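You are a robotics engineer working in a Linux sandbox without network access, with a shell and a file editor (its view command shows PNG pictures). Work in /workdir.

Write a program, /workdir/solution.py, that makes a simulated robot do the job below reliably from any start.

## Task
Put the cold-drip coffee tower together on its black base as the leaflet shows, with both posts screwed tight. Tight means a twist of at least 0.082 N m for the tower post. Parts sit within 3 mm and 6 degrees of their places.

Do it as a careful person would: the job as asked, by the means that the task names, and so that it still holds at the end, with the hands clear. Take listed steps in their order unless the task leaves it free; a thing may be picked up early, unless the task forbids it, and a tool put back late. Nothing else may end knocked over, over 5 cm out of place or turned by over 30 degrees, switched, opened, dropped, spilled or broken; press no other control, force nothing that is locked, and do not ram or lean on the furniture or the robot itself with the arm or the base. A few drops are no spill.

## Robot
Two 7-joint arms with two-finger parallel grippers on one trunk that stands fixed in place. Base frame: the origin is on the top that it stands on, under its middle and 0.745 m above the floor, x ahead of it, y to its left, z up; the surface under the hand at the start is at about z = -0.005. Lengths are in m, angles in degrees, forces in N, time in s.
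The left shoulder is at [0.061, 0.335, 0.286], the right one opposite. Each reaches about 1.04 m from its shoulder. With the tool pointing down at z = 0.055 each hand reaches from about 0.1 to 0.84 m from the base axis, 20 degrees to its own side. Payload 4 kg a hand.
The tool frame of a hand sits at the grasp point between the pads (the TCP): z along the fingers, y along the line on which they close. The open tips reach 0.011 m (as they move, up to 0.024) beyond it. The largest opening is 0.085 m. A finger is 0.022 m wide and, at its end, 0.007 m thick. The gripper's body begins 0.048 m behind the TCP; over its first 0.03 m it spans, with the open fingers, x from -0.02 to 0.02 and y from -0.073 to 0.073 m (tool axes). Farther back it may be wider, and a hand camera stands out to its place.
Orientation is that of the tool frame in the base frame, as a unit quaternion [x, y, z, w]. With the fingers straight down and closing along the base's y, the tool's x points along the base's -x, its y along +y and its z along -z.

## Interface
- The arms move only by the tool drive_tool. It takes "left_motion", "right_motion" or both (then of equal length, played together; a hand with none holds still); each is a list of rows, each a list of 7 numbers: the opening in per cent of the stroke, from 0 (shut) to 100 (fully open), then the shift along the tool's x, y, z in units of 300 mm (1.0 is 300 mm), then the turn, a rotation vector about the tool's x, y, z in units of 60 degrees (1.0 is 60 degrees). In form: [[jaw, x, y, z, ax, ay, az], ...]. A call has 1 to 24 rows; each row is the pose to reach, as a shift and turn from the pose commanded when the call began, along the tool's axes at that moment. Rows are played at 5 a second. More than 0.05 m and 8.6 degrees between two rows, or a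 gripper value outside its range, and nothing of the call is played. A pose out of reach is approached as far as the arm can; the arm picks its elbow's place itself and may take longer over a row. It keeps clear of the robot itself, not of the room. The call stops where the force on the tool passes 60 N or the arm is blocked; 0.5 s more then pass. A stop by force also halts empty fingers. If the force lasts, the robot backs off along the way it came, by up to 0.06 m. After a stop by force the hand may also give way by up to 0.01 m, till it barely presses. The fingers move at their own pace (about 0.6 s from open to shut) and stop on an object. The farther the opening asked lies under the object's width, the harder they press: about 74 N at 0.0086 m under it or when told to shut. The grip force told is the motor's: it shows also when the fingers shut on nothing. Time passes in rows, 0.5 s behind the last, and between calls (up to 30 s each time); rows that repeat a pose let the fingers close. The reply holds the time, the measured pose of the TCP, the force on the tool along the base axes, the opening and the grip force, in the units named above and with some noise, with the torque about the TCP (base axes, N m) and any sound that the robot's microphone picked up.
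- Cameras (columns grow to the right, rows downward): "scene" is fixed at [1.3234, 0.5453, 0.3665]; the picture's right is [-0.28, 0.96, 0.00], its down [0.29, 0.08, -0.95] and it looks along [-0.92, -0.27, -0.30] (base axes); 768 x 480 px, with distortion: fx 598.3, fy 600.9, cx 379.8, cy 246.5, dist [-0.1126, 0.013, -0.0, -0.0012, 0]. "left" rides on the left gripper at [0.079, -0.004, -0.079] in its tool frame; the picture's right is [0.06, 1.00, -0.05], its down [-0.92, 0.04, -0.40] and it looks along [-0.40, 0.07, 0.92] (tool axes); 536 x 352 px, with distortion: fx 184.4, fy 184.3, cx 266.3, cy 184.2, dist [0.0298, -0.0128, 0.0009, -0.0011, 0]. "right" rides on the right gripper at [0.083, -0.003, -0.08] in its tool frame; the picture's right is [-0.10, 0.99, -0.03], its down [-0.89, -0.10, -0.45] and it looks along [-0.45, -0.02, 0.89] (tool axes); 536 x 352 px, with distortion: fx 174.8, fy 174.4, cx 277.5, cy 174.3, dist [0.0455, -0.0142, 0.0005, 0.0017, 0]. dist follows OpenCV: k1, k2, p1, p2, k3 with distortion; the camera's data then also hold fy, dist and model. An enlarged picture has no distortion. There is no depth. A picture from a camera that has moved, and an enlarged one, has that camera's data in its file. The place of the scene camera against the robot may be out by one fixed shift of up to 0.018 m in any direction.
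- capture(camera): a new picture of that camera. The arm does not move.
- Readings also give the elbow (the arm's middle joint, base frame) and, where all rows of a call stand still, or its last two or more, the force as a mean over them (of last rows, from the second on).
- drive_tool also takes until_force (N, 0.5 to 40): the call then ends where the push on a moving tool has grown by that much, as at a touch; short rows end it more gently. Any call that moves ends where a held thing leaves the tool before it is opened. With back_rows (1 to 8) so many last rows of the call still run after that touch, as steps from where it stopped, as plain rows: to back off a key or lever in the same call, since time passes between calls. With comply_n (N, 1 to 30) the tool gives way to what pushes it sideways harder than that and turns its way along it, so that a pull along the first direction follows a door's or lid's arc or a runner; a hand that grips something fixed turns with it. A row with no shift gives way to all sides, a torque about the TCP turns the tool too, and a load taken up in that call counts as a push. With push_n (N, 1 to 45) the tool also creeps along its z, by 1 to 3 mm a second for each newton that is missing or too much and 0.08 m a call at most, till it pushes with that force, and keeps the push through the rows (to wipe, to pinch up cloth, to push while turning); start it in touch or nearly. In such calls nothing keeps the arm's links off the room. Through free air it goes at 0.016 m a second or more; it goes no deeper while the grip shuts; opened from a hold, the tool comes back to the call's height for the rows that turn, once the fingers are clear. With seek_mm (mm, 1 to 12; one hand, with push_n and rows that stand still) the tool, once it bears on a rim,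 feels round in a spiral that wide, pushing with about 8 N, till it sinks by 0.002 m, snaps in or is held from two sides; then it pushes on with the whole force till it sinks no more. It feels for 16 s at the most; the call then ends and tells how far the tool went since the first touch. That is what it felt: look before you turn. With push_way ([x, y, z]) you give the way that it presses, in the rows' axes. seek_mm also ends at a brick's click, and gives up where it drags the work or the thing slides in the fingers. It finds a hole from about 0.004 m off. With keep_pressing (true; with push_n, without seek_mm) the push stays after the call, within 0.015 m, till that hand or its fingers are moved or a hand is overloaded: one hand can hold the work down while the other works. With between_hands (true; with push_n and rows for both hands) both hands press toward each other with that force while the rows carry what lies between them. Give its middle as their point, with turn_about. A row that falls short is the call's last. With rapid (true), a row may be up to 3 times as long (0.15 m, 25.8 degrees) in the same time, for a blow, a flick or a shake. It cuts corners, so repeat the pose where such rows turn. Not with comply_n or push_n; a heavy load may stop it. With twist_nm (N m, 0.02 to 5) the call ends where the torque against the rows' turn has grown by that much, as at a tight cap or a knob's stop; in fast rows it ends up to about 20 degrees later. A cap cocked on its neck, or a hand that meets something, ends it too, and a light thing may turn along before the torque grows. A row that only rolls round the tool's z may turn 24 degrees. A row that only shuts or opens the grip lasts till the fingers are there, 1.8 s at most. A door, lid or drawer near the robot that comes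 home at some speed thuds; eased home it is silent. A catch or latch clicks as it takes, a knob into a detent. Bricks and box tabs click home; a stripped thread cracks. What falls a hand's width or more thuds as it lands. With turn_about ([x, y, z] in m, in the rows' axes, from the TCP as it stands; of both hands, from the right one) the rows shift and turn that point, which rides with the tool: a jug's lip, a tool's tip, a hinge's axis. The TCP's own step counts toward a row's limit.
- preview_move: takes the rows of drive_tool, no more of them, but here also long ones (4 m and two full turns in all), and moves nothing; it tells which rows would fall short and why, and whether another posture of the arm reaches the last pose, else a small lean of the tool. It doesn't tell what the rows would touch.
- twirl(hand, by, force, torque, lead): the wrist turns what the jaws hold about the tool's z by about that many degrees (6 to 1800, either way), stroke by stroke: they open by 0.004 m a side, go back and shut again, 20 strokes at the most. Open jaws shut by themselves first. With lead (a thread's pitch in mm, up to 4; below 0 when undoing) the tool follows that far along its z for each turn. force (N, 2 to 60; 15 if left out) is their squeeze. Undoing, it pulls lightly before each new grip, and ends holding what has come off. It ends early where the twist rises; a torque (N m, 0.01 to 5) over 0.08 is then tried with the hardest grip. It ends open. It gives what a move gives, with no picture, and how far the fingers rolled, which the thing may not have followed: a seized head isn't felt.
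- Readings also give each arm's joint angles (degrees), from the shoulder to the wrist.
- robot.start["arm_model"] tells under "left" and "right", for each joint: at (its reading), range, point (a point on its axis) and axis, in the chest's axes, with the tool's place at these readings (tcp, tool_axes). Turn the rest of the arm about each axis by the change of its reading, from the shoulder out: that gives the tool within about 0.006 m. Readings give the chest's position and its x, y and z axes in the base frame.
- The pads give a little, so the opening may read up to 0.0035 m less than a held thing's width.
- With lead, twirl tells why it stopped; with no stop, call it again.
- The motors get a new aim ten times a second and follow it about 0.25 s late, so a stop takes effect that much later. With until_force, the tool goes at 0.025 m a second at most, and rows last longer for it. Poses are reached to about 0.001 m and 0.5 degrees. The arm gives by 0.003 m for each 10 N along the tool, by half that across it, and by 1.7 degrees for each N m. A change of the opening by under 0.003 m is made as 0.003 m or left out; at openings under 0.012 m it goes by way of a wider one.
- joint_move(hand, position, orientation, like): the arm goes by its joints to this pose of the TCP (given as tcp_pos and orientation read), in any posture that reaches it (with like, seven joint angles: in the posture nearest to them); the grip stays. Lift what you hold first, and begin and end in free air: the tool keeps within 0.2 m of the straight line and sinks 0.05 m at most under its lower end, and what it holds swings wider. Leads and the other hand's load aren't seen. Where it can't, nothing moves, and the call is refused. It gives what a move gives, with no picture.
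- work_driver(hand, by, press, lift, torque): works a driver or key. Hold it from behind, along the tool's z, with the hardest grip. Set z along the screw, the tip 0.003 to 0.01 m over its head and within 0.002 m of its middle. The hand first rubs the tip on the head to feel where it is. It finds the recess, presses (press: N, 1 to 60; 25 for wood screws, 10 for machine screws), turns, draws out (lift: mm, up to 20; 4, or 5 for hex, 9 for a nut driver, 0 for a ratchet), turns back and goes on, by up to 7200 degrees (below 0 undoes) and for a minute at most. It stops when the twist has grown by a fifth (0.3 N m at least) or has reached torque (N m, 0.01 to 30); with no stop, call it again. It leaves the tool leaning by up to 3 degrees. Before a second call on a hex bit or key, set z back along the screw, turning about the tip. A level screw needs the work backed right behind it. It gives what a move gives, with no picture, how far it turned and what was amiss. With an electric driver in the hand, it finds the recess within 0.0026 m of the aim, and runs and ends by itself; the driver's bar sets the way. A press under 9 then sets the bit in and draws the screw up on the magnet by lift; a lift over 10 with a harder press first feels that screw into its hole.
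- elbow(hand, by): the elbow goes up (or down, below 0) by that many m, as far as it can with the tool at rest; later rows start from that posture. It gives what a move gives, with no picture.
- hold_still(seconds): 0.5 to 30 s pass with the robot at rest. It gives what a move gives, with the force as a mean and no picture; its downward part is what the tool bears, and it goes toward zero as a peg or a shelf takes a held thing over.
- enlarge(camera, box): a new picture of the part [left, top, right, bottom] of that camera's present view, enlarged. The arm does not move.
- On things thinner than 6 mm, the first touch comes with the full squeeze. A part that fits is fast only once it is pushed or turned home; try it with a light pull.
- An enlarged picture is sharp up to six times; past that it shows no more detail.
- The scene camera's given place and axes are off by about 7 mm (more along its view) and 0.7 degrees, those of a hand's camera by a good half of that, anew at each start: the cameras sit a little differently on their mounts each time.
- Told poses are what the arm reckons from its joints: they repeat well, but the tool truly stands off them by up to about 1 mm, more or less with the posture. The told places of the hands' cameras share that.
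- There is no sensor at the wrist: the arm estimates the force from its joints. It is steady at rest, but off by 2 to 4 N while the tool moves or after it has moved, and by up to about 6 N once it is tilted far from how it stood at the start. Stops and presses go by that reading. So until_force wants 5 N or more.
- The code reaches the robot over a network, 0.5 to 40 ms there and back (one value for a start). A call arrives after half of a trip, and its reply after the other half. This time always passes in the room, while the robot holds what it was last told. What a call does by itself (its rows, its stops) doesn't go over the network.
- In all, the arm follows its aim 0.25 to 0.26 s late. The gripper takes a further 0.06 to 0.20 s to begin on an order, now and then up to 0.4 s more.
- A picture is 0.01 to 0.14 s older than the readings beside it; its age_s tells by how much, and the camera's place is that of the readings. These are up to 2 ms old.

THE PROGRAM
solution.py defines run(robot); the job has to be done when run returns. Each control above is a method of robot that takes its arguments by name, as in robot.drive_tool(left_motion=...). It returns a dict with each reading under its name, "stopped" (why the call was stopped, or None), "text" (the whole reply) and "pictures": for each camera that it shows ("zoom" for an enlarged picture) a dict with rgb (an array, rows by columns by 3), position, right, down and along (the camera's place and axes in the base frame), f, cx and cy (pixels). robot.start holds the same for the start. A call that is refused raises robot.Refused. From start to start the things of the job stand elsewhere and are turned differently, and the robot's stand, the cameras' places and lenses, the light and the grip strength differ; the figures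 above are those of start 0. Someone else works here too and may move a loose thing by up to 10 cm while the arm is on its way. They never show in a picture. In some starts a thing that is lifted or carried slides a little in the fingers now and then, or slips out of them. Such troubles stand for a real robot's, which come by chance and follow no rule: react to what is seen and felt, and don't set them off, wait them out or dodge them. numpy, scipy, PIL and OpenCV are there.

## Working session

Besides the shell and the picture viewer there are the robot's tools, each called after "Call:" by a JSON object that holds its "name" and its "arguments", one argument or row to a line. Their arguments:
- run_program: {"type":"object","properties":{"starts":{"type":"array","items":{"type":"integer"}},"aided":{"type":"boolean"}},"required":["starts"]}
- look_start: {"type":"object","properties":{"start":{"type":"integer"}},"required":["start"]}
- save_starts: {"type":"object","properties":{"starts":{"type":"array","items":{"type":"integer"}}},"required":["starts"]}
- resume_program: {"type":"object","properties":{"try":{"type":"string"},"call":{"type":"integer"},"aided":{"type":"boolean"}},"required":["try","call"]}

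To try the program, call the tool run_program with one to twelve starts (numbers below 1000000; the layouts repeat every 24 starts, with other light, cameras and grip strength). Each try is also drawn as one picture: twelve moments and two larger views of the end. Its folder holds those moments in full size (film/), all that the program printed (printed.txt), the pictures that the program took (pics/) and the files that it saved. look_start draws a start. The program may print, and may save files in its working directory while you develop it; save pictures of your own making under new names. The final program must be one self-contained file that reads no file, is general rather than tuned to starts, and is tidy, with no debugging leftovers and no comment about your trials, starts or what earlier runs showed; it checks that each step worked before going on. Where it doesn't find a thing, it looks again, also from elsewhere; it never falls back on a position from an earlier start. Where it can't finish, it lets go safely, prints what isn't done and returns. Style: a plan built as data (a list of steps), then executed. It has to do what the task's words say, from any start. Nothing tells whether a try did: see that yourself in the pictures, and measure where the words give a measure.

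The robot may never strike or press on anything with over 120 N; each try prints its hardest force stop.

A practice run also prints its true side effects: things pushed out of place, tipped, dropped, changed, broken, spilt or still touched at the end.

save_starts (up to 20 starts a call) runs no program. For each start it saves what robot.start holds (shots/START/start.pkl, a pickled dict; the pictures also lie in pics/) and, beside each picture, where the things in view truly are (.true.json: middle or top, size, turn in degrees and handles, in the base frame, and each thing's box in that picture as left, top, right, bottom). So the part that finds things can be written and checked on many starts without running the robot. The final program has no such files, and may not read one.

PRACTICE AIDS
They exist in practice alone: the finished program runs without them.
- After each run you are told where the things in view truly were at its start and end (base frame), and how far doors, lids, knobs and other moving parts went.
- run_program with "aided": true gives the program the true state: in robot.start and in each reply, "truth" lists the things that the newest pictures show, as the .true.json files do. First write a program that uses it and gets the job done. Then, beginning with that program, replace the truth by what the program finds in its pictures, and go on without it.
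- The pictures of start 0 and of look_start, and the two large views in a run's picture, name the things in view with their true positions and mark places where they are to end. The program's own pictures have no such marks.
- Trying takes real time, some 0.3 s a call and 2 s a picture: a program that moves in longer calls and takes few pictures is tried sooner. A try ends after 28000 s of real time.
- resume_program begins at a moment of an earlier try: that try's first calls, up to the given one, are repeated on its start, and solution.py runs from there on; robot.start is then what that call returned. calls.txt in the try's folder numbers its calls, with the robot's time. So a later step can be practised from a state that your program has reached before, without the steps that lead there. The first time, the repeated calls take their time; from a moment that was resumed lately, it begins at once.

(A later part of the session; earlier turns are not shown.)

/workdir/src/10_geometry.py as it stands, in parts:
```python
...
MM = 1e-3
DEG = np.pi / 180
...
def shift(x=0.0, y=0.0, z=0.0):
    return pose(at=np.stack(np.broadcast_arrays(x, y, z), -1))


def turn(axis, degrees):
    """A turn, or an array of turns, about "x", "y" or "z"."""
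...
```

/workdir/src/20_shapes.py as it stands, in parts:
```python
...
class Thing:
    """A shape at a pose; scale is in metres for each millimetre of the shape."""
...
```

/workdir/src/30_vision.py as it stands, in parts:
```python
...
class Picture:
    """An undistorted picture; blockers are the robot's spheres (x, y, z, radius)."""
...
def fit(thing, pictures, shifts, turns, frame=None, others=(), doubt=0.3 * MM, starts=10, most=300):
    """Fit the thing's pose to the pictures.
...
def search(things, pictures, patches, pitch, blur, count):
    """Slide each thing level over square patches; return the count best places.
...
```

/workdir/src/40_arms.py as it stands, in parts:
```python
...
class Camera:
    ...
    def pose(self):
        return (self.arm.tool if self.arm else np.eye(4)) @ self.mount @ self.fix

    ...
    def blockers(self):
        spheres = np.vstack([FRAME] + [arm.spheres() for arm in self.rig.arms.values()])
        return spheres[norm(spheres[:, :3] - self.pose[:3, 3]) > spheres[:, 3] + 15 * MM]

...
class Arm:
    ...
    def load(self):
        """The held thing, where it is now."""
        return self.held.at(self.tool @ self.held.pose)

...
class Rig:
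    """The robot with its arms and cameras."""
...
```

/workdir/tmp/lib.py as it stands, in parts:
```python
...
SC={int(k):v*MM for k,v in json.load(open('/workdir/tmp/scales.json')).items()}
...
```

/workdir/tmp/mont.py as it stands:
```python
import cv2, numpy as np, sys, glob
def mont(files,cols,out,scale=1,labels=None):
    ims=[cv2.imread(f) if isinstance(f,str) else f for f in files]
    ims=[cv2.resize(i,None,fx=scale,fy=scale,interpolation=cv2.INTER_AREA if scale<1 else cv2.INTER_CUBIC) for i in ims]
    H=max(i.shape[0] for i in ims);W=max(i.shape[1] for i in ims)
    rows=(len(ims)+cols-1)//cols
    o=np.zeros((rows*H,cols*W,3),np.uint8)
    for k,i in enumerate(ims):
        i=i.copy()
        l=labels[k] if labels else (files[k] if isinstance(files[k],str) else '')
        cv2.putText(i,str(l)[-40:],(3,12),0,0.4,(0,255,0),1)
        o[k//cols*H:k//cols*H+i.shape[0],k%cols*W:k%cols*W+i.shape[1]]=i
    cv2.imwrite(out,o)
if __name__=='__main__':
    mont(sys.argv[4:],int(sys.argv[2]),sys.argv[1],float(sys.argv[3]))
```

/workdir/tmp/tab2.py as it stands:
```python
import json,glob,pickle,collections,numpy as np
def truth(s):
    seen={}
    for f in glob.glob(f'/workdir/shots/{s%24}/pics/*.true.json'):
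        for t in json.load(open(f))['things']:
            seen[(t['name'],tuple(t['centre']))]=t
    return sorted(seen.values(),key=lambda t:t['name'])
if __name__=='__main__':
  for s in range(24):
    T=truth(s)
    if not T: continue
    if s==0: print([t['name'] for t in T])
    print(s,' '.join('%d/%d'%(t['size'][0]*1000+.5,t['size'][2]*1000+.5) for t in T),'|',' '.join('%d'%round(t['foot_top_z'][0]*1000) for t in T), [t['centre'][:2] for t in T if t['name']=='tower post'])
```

View /workdir/tmp/a.png

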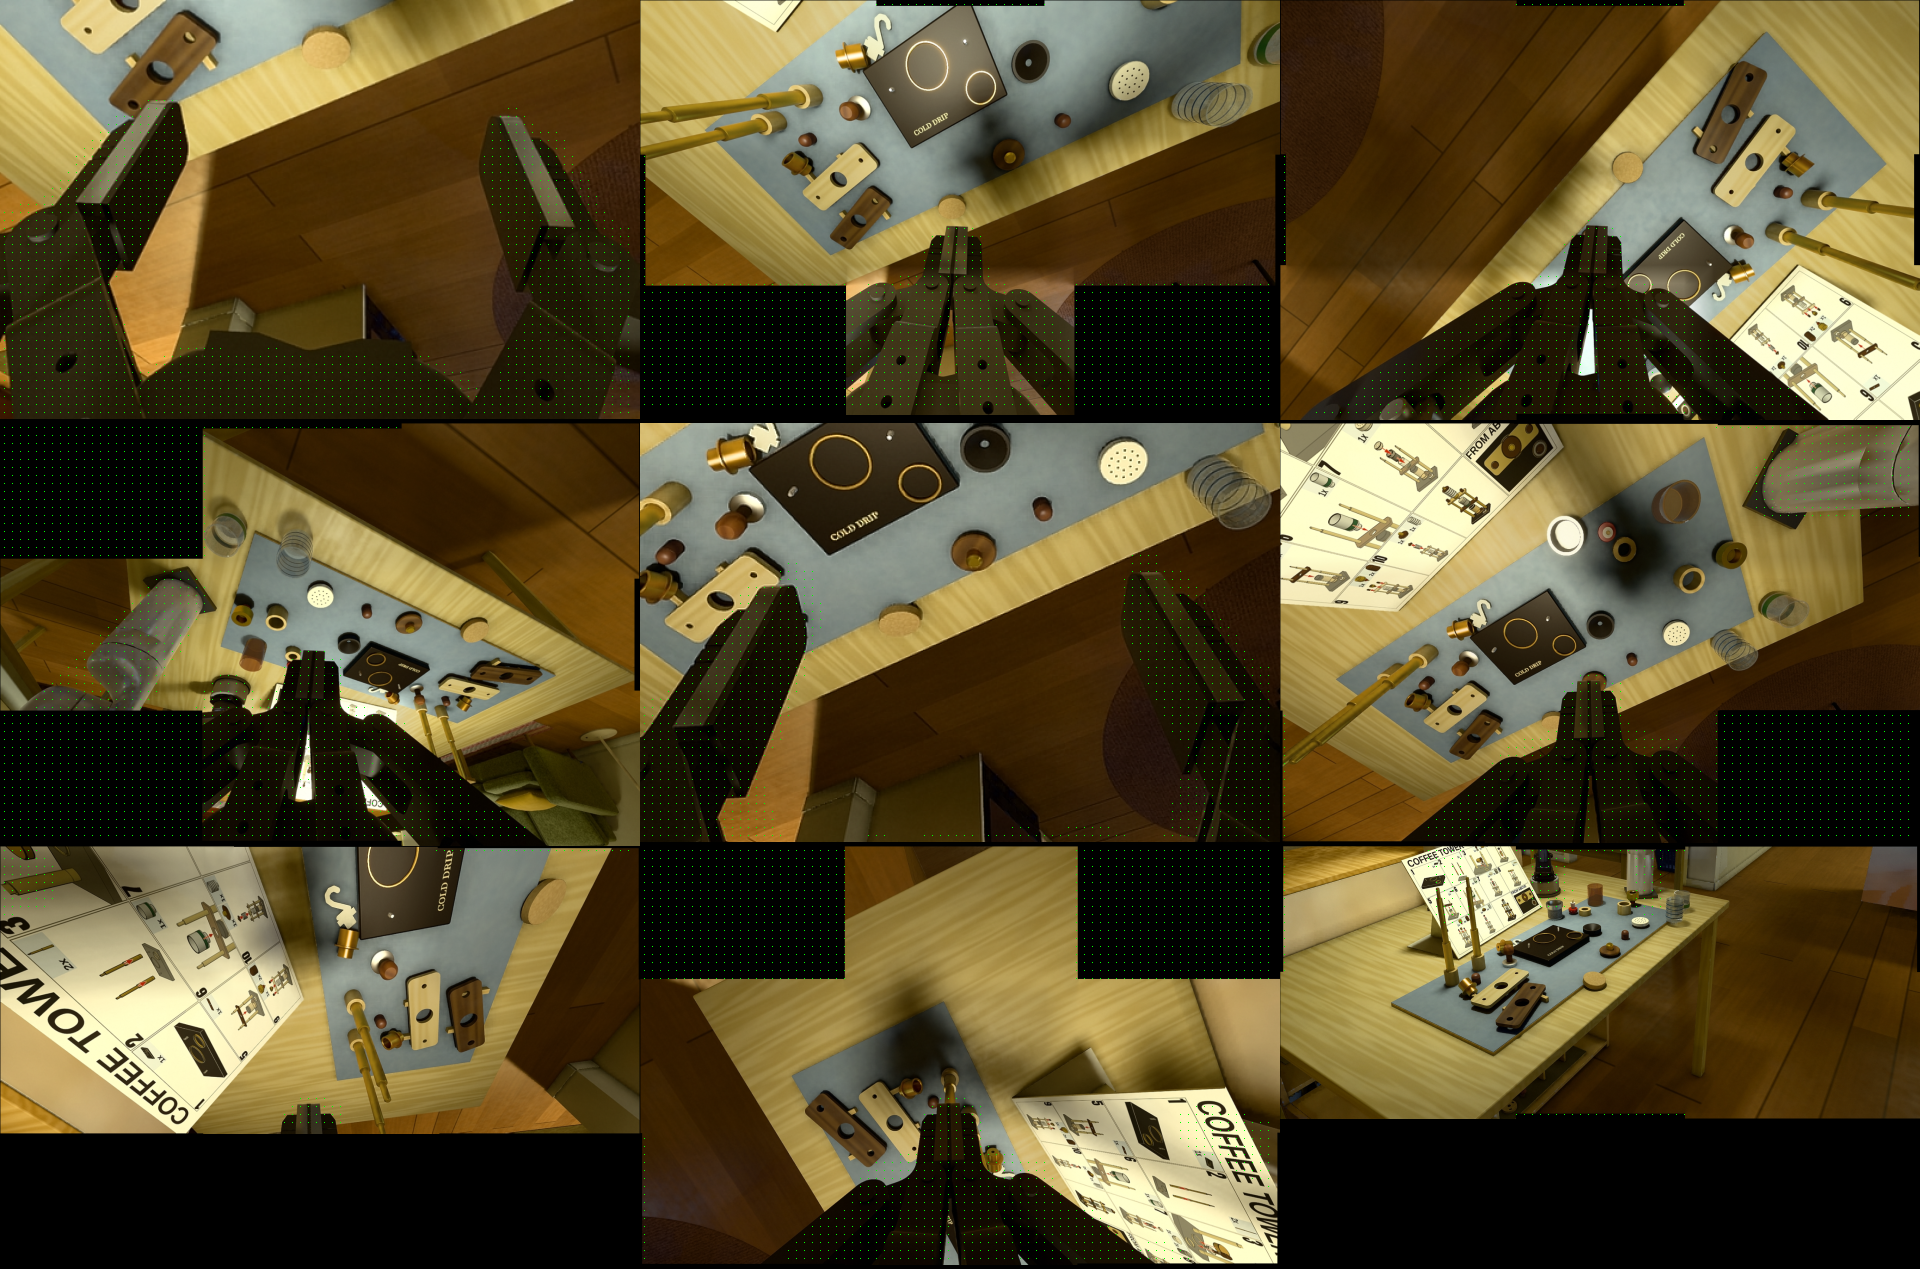

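```bash
cd /workdir; cat >> tmp/lib.py <<'E'
class FakeRobot:
    class Refused(Exception): pass
    def __init__(s,n): s.start=pickle.load(open(f'/workdir/shots/{n}/start.pkl','rb'))
def start_pics(s):
    rig=Rig(FakeRobot(s)); out=[]
    for n,c in rig.cameras.items():
        d=dict(c.lens); K=np.array([[d['f'],0,d['cx']],[0,d['fy'],d['cy']],[0,0,1]]); K2=K.copy(); K2[1,1]=d['f']
        d['rgb']=cv2.undistort(d['rgb'],K,d['dist'],None,K2); out.append(Picture(c,d,c.blockers()))
    return out
ALL=[s for s in range(24) if s!=4]
E
cat > tmp/t.py <<'E'
from lib import *
for s in ALL:
    P=start_pics(s); t=time.time()
    things=[Thing('base',shift(z=0.025)@turn('z',a),0.96*MM) for a in range(0,360,6)]
    C=search(things,P,[(x,y,0.2) for x in(0.3,0.7) for y in(-0.2,0.2)],8*MM,1.5,6); t1=time.time()-t
    F=[max((fit(Thing('base',c.pose@turn('z',a),k*MM),P,(6,6,6),(0,0,3),doubt=5*MM,most=150,starts=6) for k in(0.93,0.96,0.99)),key=lambda f:f.score) for c in C[:3] for a in (0,180)]
    F.sort(key=lambda f:-f.score); b=F[0].thing
    print(s,'%.1f %.1f'%(t1,time.time()-t),np.array([c.merit for c in C]),np.array([f.score for f in F]),b.pose[:3,3].round(3).tolist(),round(np.arctan2(b.pose[1,0],b.pose[0,0])/DEG),b.scale*1e3,round(SC[s]*1e3,3))
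E
cd tmp; python3 t.py
```

```text
0 3.0 3.6 [0.38 0.23 0.2  0.2  0.19 0.18] [0.55 0.45 0.37 0.33 0.28 0.25] [0.539, 0.21, 0.034] 4 0.93 0.957
1 3.0 3.5 [0.43 0.27 0.24 0.23 0.21 0.19] [0.62 0.45 0.42 0.42 0.33 0.32] [0.414, -0.011, 0.029] -45 0.99 1.0
2 3.2 3.7 [0.47 0.3  0.27 0.26 0.24 0.23] [0.7  0.49 0.45 0.4  0.33 0.32] [0.452, -0.061, 0.018] -52 0.99 0.968
3 2.8 3.4 [0.47 0.29 0.28 0.27 0.25 0.24] [0.7  0.49 0.48 0.38 0.37 0.34] [0.448, -0.065, 0.02] -52 0.9600000000000001 0.949
5 2.9 3.5 [0.39 0.28 0.24 0.23 0.22 0.21] [0.62 0.4  0.37 0.34 0.32 0.28] [0.446, -0.08, 0.029] -51 0.9600000000000001 0.976
6 3.0 3.6 [0.42 0.27 0.27 0.25 0.25 0.25] [0.69 0.5  0.44 0.35 0.35 0.29] [0.44, -0.049, 0.015] -46 0.9600000000000001 0.942
7 2.9 3.5 [0.41 0.25 0.25 0.22 0.19 0.19] [0.6  0.48 0.41 0.41 0.36 0.35] [0.467, -0.051, 0.028] -49 0.99 1.0
8 3.0 3.6 [0.37 0.24 0.22 0.21 0.2  0.2 ] [0.59 0.45 0.41 0.38 0.34 0.34] [0.436, -0.057, 0.018] -50 0.9600000000000001 0.939
9 3.0 3.6 [0.4  0.21 0.2  0.2  0.2  0.19] [0.55 0.44 0.38 0.37 0.34 0.32] [0.438, 0.028, 0.028] -41 0.93 0.946
10 3.1 3.6 [0.29 0.22 0.22 0.21 0.19 0.19] [0.53 0.44 0.43 0.39 0.37 0.33] [0.455, 0.014, 0.018] -40 0.9600000000000001 0.938
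11 3.1 3.7 [0.43 0.29 0.25 0.22 0.22 0.22] [0.57 0.47 0.44 0.35 0.33 0.29] [0.449, -0.028, 0.021] -45 0.9600000000000001 0.933
12 3.3 3.9 [0.27 0.22 0.19 0.19 0.18 0.17] [0.56 0.42 0.37 0.31 0.29 0.26] [0.449, 0.001, 0.001] -41 0.99 0.946
13 3.0 3.6 [0.37 0.24 0.23 0.22 0.22 0.21] [0.63 0.49 0.46 0.44 0.36 0.35] [0.393, 0.006, 0.015] -46 0.93 0.932
14 3.1 3.6 [0.42 0.26 0.23 0.22 0.2  0.2 ] [0.65 0.45 0.39 0.38 0.33 0.27] [0.444, -0.002, 0.025] -47 0.93 0.949
15 2.8 3.3 [0.38 0.24 0.23 0.2  0.2  0.19] [0.57 0.43 0.42 0.39 0.34 0.3 ] [0.455, -0.006, 0.033] -50 0.9600000000000001 1.0
16 3.0 3.5 [0.4  0.27 0.23 0.22 0.22 0.21] [0.71 0.43 0.43 0.38 0.36 0.29] [0.456, -0.061, 0.022] -51 0.99 0.996
17 2.9 3.4 [0.36 0.29 0.26 0.25 0.25 0.24] [0.6  0.49 0.43 0.38 0.38 0.38] [0.461, -0.012, 0.026] -43 0.9600000000000001 0.974
18 3.2 3.8 [0.41 0.27 0.25 0.24 0.19 0.18] [0.63 0.47 0.46 0.46 0.35 0.34] [0.477, -0.048, 0.021] -38 0.93 0.925
19 3.1 3.7 [0.38 0.25 0.24 0.23 0.23 0.22] [0.64 0.46 0.43 0.42 0.34 0.34] [0.449, -0.06, 0.024] -52 0.99 0.988
20 3.2 3.8 [0.43 0.29 0.25 0.24 0.24 0.23] [0.65 0.5  0.43 0.34 0.32 0.25] [0.449, -0.064, 0.016] -49 0.99 0.982
21 3.2 3.7 [0.44 0.27 0.25 0.25 0.2  0.19] [0.58 0.42 0.42 0.41 0.34 0.34] [0.412, 0.003, 0.022] -39 0.9600000000000001 0.953
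22 3.0 3.6 [0.35 0.26 0.23 0.23 0.22 0.22] [0.57 0.43 0.38 0.35 0.34 0.3 ] [0.449, -0.009, 0.022] -42 0.93 0.953
23 3.2 3.8 [0.48 0.28 0.28 0.25 0.21 0.21] [0.73 0.54 0.46 0.45 0.34 0.33] [0.455, 0.002, 0.02] -39 0.99 0.976
```

```bash
cd /workdir && ls . src tmp runs && wc -l src/* && cat src/10_geometry.py src/20_shapes.py src/25_kit.py
```

```text
.:
pics
runs
shots
solution.py
src
start0
tmp

runs:
003_start5
004_start5
005_start11
005_start7
006_start7
007_start10
007_start20

src:
10_geometry.py
20_shapes.py
25_kit.py
30_vision.py
40_arms.py

tmp:
a.png
a11.png
a7.png
b.png
b11.png
b7.png
base.py
dev.py
dump.py
kin.py
lib.py
main_survey.py
models.py
mont.py
scales.json
t.py
tab.py
tab2.py
   97 src/10_geometry.py
  160 src/20_shapes.py
   26 src/25_kit.py
  260 src/30_vision.py
  248 src/40_arms.py
  791 total
"""Builds the cold-drip coffee tower on its base, in the order of the leaflet.

The hands' cameras survey the bench and are calibrated on the base.  Things are
found and measured by fitting outlines of their shapes to edges in the
pictures.  PLAN lists the steps; each one picks a part, measures it in the
fingers, sets it on its seat under a force guard and checks how it sits.

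Poses are 4 x 4 matrices in the robot's base frame.  Lengths are in metres,
except in the tables of shapes, which are in millimetres.
"""
import itertools
from collections import namedtuple

import cv2
import numpy as np
from scipy import ndimage
from scipy.spatial.transform import Rotation

MM = 1e-3
DEG = np.pi / 180
UP = np.array([0.0, 0.0, 1.0])


class Trouble(Exception):
    """A step has not worked out."""


# ---------------------------------------------------------------- geometry

def norm(v):
    return np.linalg.norm(v, axis=-1)


def unit(v):
    return v / np.maximum(norm(v), 1e-12)[..., None]


def dot(a, b):
    return np.einsum("...i,...i->...", a, b)


def angle(a, b):
    """The angle between two directions, in degrees."""
    return np.arccos(np.clip(dot(unit(a), unit(b)), -1, 1)) / DEG


def pose(axes=np.eye(3), at=(0, 0, 0)):
    shape = np.broadcast_shapes(np.shape(axes)[:-2], np.shape(at)[:-1])
    out = np.zeros(shape + (4, 4))
    out[..., :3, :3], out[..., :3, 3], out[..., 3, 3] = axes, at, 1
    return out


def shift(x=0.0, y=0.0, z=0.0):
    return pose(at=np.stack(np.broadcast_arrays(x, y, z), -1))


def turn(axis, degrees):
    """A turn, or an array of turns, about "x", "y" or "z"."""
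    i, j = {"x": (1, 2), "y": (2, 0), "z": (0, 1)}[axis]
    a = np.asarray(degrees) * DEG
    out = np.tile(np.eye(4), a.shape + (1, 1))
    out[..., i, i] = out[..., j, j] = np.cos(a)
    out[..., j, i], out[..., i, j] = np.sin(a), -np.sin(a)
    return out


def inv(p):
    return np.linalg.inv(p)


def apply(p, points):
    """Points given in the pose (or poses) p, in the outer frame."""
    return points @ np.swapaxes(p[..., :3, :3], -1, -2) + p[..., None, :3, 3]


def within(p, points):
    """Points of the outer frame, as seen from the pose p."""
    return (points - p[:3, 3]) @ p[:3, :3]


def nudged(p, step):
    """The pose shifted by step[:3] and turned about its origin by step[3:]."""
    return pose(Rotation.from_rotvec(step[3:]).as_matrix() @ p[:3, :3], p[:3, 3] + step[:3])


def step_between(a, b):
    """The step with which nudged(a, step) is b."""
    return np.r_[b[:3, 3] - a[:3, 3], Rotation.from_matrix(b[:3, :3] @ a[:3, :3].T).as_rotvec()]


def aligned(p, axis):
    """The pose turned by the least that lays its z along axis."""
    way = unit(np.cross(p[:3, 2], axis) + 1e-9 * p[:3, 0])
    return nudged(p, np.r_[0, 0, 0, way * angle(p[:3, 2], axis) * DEG])


# ------------------------------------------------------------------ shapes

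class Shape:
    """A profile of (radius, height) points turned about z.

    stretch draws it out to a rounded slab, bores are (x, radius) of holes
    through it, marks are painted circles, and extras are (shape, x, y) of
    pieces that stand on it.  Nothing is hidden behind a clear shape.
    """
    CELL, RIM, SPACING = 0.25, 12.0, 2.0

    def __init__(self, profile, stretch=(0, 0), bores=(), marks=(), extras=(), clear=False):
        self.profile, self.stretch = np.array(profile, float), np.array(stretch, float)
        self.bores, self.extras, self.clear = bores, extras, clear
        self.round = not self.stretch.any()
        self.foot, self.top = self.profile[:, 1].min(), self.profile[:, 1].max()
        self.radius = self.profile[:, 0].max() + norm(self.stretch)
        self.middle = np.array([0, 0, (self.foot + self.top) / 2])
        self.extent = np.hypot(self.radius, (self.top - self.foot) / 2)
        edges = [self._edges(self.profile, self.stretch)]
        for r, z in marks:
            edges.append(self._circle(r, z, (1, 0), (1, 0), self.stretch))
        for x, r in bores:
            wall = np.array([(r + 1, self.top), (r, self.top), (r, self.foot), (r + 1, self.foot)])
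            edges.append(self._edges(wall, np.zeros(2)) + np.r_[x, np.zeros(12)])
        edges += [shape.edges + np.r_[x, y, np.zeros(11)] for shape, x, y in extras]
        self.edges = np.vstack(edges)
        self._corner = np.array([0, self.foot - self.RIM])
        self._field = self._distance_field()

    def _circle(self, r, z, face_a, face_b, stretch):
        """Rows of (point, tangent, normals of both faces, 1) round the shape."""
        count = 4 * max(2, round(np.pi / 2 * r / self.SPACING))
        a = (np.arange(count) + 0.5) * 2 * np.pi / count
        out = np.c_[np.cos(a), np.sin(a)]
        xy = r * out + np.sign(out) * stretch
        for way in np.array([(1, 0), (0, 1), (-1, 0), (0, -1)]):
            count = int(2 * abs(way[::-1]) @ stretch / self.SPACING)
            along = (np.arange(count)[:, None] + 0.5) / max(count, 1) * 2 - 1
            xy = np.vstack([xy, way * (stretch + r) + along * way[::-1] * stretch])
            out = np.vstack([out, np.tile(way, (count, 1))])
        one = np.ones(len(xy))
        return np.c_[xy, z * one, -out[:, 1], out[:, 0], 0 * one,
                     face_a[0] * out, face_a[1] * one, face_b[0] * out, face_b[1] * one, one]

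    def _edges(self, profile, stretch):
        """The profile's corners, and lines on its walls that show only in outline."""
        runs = np.diff(profile, axis=0)
        faces = unit(runs[:, ::-1] * (1, -1))
        rows = [self._circle(*corner, a, b, stretch)
                for corner, a, b in zip(profile[1:], faces, faces[1:])]
        spin = turn("z", np.arange(2.5, 360, 5))[:, :3, :3]
        half = turn("z", 2.5)[:3, :3]
        for start, run, face in zip(profile, runs, faces):
            count = round(norm(run) / self.SPACING) if face[0] > 0.05 else 0
            normal = np.insert(face, 1, 0)
            for k in range(count):
                points = spin @ np.insert(start + run * (k + 0.5) / count, 1, 0)
                points[:, :2] += np.sign(points[:, :2]) * stretch
                rows.append(np.c_[points, spin @ np.insert(unit(run), 1, 0), spin @ half @ normal,
                                  spin @ half.T @ normal, np.zeros(len(spin))])
        return np.vstack(rows)

    def _distance_field(self):
        size = (self.profile.max(0) + self.RIM - self._corner) / self.CELL
        solid = np.zeros(size[::-1].astype(int) + 1, np.uint8)
        corners = np.round((self.profile - self._corner) / self.CELL).astype(np.int32)
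        cv2.fillPoly(solid, [corners], 1)
        inside = np.maximum(ndimage.distance_transform_edt(solid) - 1, 0)
        return ((ndimage.distance_transform_edt(1 - solid) - inside) * self.CELL).T

    def distance(self, points):
        """How far points lie outside the shape (below 0: inside)."""
        out = np.maximum(np.abs(points[..., :2]) - self.stretch, 0)
        r = np.hypot(out[..., 0], out[..., 1]) / self.CELL
        z = (points[..., 2] - self._corner[1]) / self.CELL
        i, j = np.minimum(r, self._field.shape[0] - 1), np.clip(z, 0, self._field.shape[1] - 1)
        far = self._field[(i + 0.5).astype(int), (j + 0.5).astype(int)]
        far = far + np.hypot(r - i, z - j) * self.CELL
        for x, radius in self.bores:
            far = np.maximum(far, radius - np.hypot(points[..., 0] - x, points[..., 1]))
        for shape, x, y in self.extras:
            far = np.minimum(far, shape.distance(points - (x, y, 0)))
        return far

    def outline(self, eye, most):
        """Up to most edge points that show from eye: points, tangents, weights."""
        edges = self.edges
        sight = eye - edges[:, :3]
        a, b = dot(sight, edges[:, 6:9]) > 0, dot(sight, edges[:, 9:12]) > 0
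        weight = np.where(a != b, 1.0, 0.5 * edges[:, 12] * (a | self.clear))
        shown = np.flatnonzero(weight)
        shown = shown[np.argsort(np.arange(len(shown)) * 0.618034 % 1)[:most * 3 // 2]]
        if not self.clear:
            steps = np.geomspace(1, min(2 * self.extent, 80), 28)[:, None, None]
            rays = edges[shown, :3] + steps * unit(sight[shown])
            shown = shown[self.distance(rays).min(0) > -0.2]
        shown = shown[:most]
        return edges[shown, :3], edges[shown, 3:6], weight[shown]


def ring(inner, outer, height):
    return Shape([(inner, 0), (outer, 0), (outer, height), (inner, height), (inner, 0), (outer, 0)])


def slab(length, width, height, corner, **more):
    return Shape([(0, 0), (corner, 0), (corner, height), (0, height)],
                 stretch=(length / 2 - corner, width / 2 - corner), **more)


class Thing:
    """A shape at a pose; scale is in metres for each millimetre of the shape."""

    def __init__(self, kind, place, scale):
        self.kind, self.shape, self.pose, self.scale = kind, SHAPES[kind], place, scale

    def at(self, place):
        return Thing(self.kind, place, self.scale)

    def point(self, x, y, z):
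        return apply(self.pose, np.array([[x, y, z]]) * self.scale)[0]

    @property
    def middle(self):
        return self.point(*self.shape.middle)

    @property
    def axis(self):
        return self.pose[:3, 2]

    @property
    def extent(self):
        return self.shape.extent * self.scale

    def distance(self, points):
        return self.shape.distance(within(self.pose, points) / self.scale) * self.scale

    def skin(self, most=150):
        """Points spread over the thing's surface."""
        edges = self.shape.edges
        chosen = np.argsort(np.arange(len(edges)) * 0.618034 % 1 / (1 + 3 * edges[:, 12]))[:most]
        return apply(self.pose, edges[chosen, :3] * self.scale)

    def outline(self, eye, most):
        points, tangents, weight = self.shape.outline(within(self.pose, eye) / self.scale, most)
        return apply(self.pose, points * self.scale), tangents @ self.pose[:3, :3].T, weight

    def hides(self, points, eye):
        """Which of the points this thing hides from eye."""
        sight = unit(eye - points)
        along = dot(self.middle - points, sight)
        near = norm(points + np.maximum(along, 0)[:, None] * sight - self.middle) < self.extent
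        if self.shape.clear or not near.any():
            return np.zeros(len(points), bool)
        steps = along[near] + np.arange(-self.extent, self.extent, 4 * MM)[:, None]
        steps = np.clip(steps, 2 * MM, norm(eye - points[near]))
        near[near] = self.distance(points[near] + steps[..., None] * sight[near]).min(0) < 0
        return near


POST_X, POST_Y = 66.0, -25.0
TAMPER_X, TAMPER_Y = -60.0, 40.0
STUD = Shape([(0, 0), (2.9, 0), (2.9, 13), (2, 14), (0, 14)])
SHAPES = {
    "base": Shape([(0, -17), (2, -17), (2, -0.8), (1.2, 0), (0, 0)], stretch=(92, 67), extras=[
        (ring(30.3, 33, 3.5), 0, POST_Y), (ring(21.2, 24, 5), TAMPER_X, TAMPER_Y),
        (STUD, -POST_X, POST_Y), (STUD, POST_X, POST_Y)]),
    "post": Shape([(0, 0), (9.7, 0), (9.7, 115), (6.7, 115), (6.7, 230), (3.85, 230), (3.85, 255.3), (3.1, 256), (0, 256)]),
    "cork pad": Shape([(0, 0), (29, 0), (29, 13.4), (0, 14)]),
    "tamper": Shape([(0, 0), (20, 0), (20, 7), (7.9, 7), (7.9, 29), (14, 35), (14, 49), (9, 55.5), (0, 55.5)]),
    "carafe": Shape([(0, 0), (26.9, 0), (26.9, 68), (24.4, 68), (24.4, 4), (0, 4)], clear=True),
    "funnel": Shape([(5, 0), (23.5, 0), (23.5, 8), (28, 8), (28, 20), (23.9, 20), (5, 3.5), (5, 0)]),
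    "dark shelf": slab(172, 56, 8, 10.5, bores=[(-POST_X, 7), (0, 16.5), (POST_X, 7)]),
    "cup": Shape([(0, 0), (16, 0), (16, 15), (27, 15), (27, 66), (25, 66), (25, 18), (0, 18)],
                 marks=[(27.4, 19), (27.4, 31)], clear=True),
    "basket": Shape([(0, 0), (23.6, 0), (23.6, 40), (28, 40), (28, 52), (23, 52), (22, 2), (0, 2)]),
    "spreader": Shape([(0, 0), (22, 0), (22, 7), (27, 7), (27, 17.4), (0, 18)]),
    "pale shelf": slab(172, 56, 8, 10.5, bores=[(-POST_X, 4.2), (0, 16.5), (POST_X, 4.2)]),
    "valve": Shape([(0, 0), (1.8, 0), (4.2, 11), (9, 11), (9, 21), (16, 21), (16, 29), (21, 29), (21, 50), (12.3, 50), (11, 48.5), (11, 34), (0, 34)]),
    "knob": Shape([(0, 0), (11, 0), (11, 18.5), (9.4, 24), (5.9, 27), (0, 27)]),
    "flask": Shape([(0, 0), (10.3, 0), (10.3, 17), (28, 17), (28, 85), (25.8, 85), (25.8, 20), (0, 20)],
                   marks=[(28.2, 32 + 14 * k + e) for k in range(4) for e in (-1, 1)], clear=True),
    "lid": Shape([(0, 0), (25, 0), (25, 7.7), (29, 7.7), (29, 11.8), (27, 14), (9.9, 14), (9.9, 28), (7, 31), (0, 31)]),
}
```

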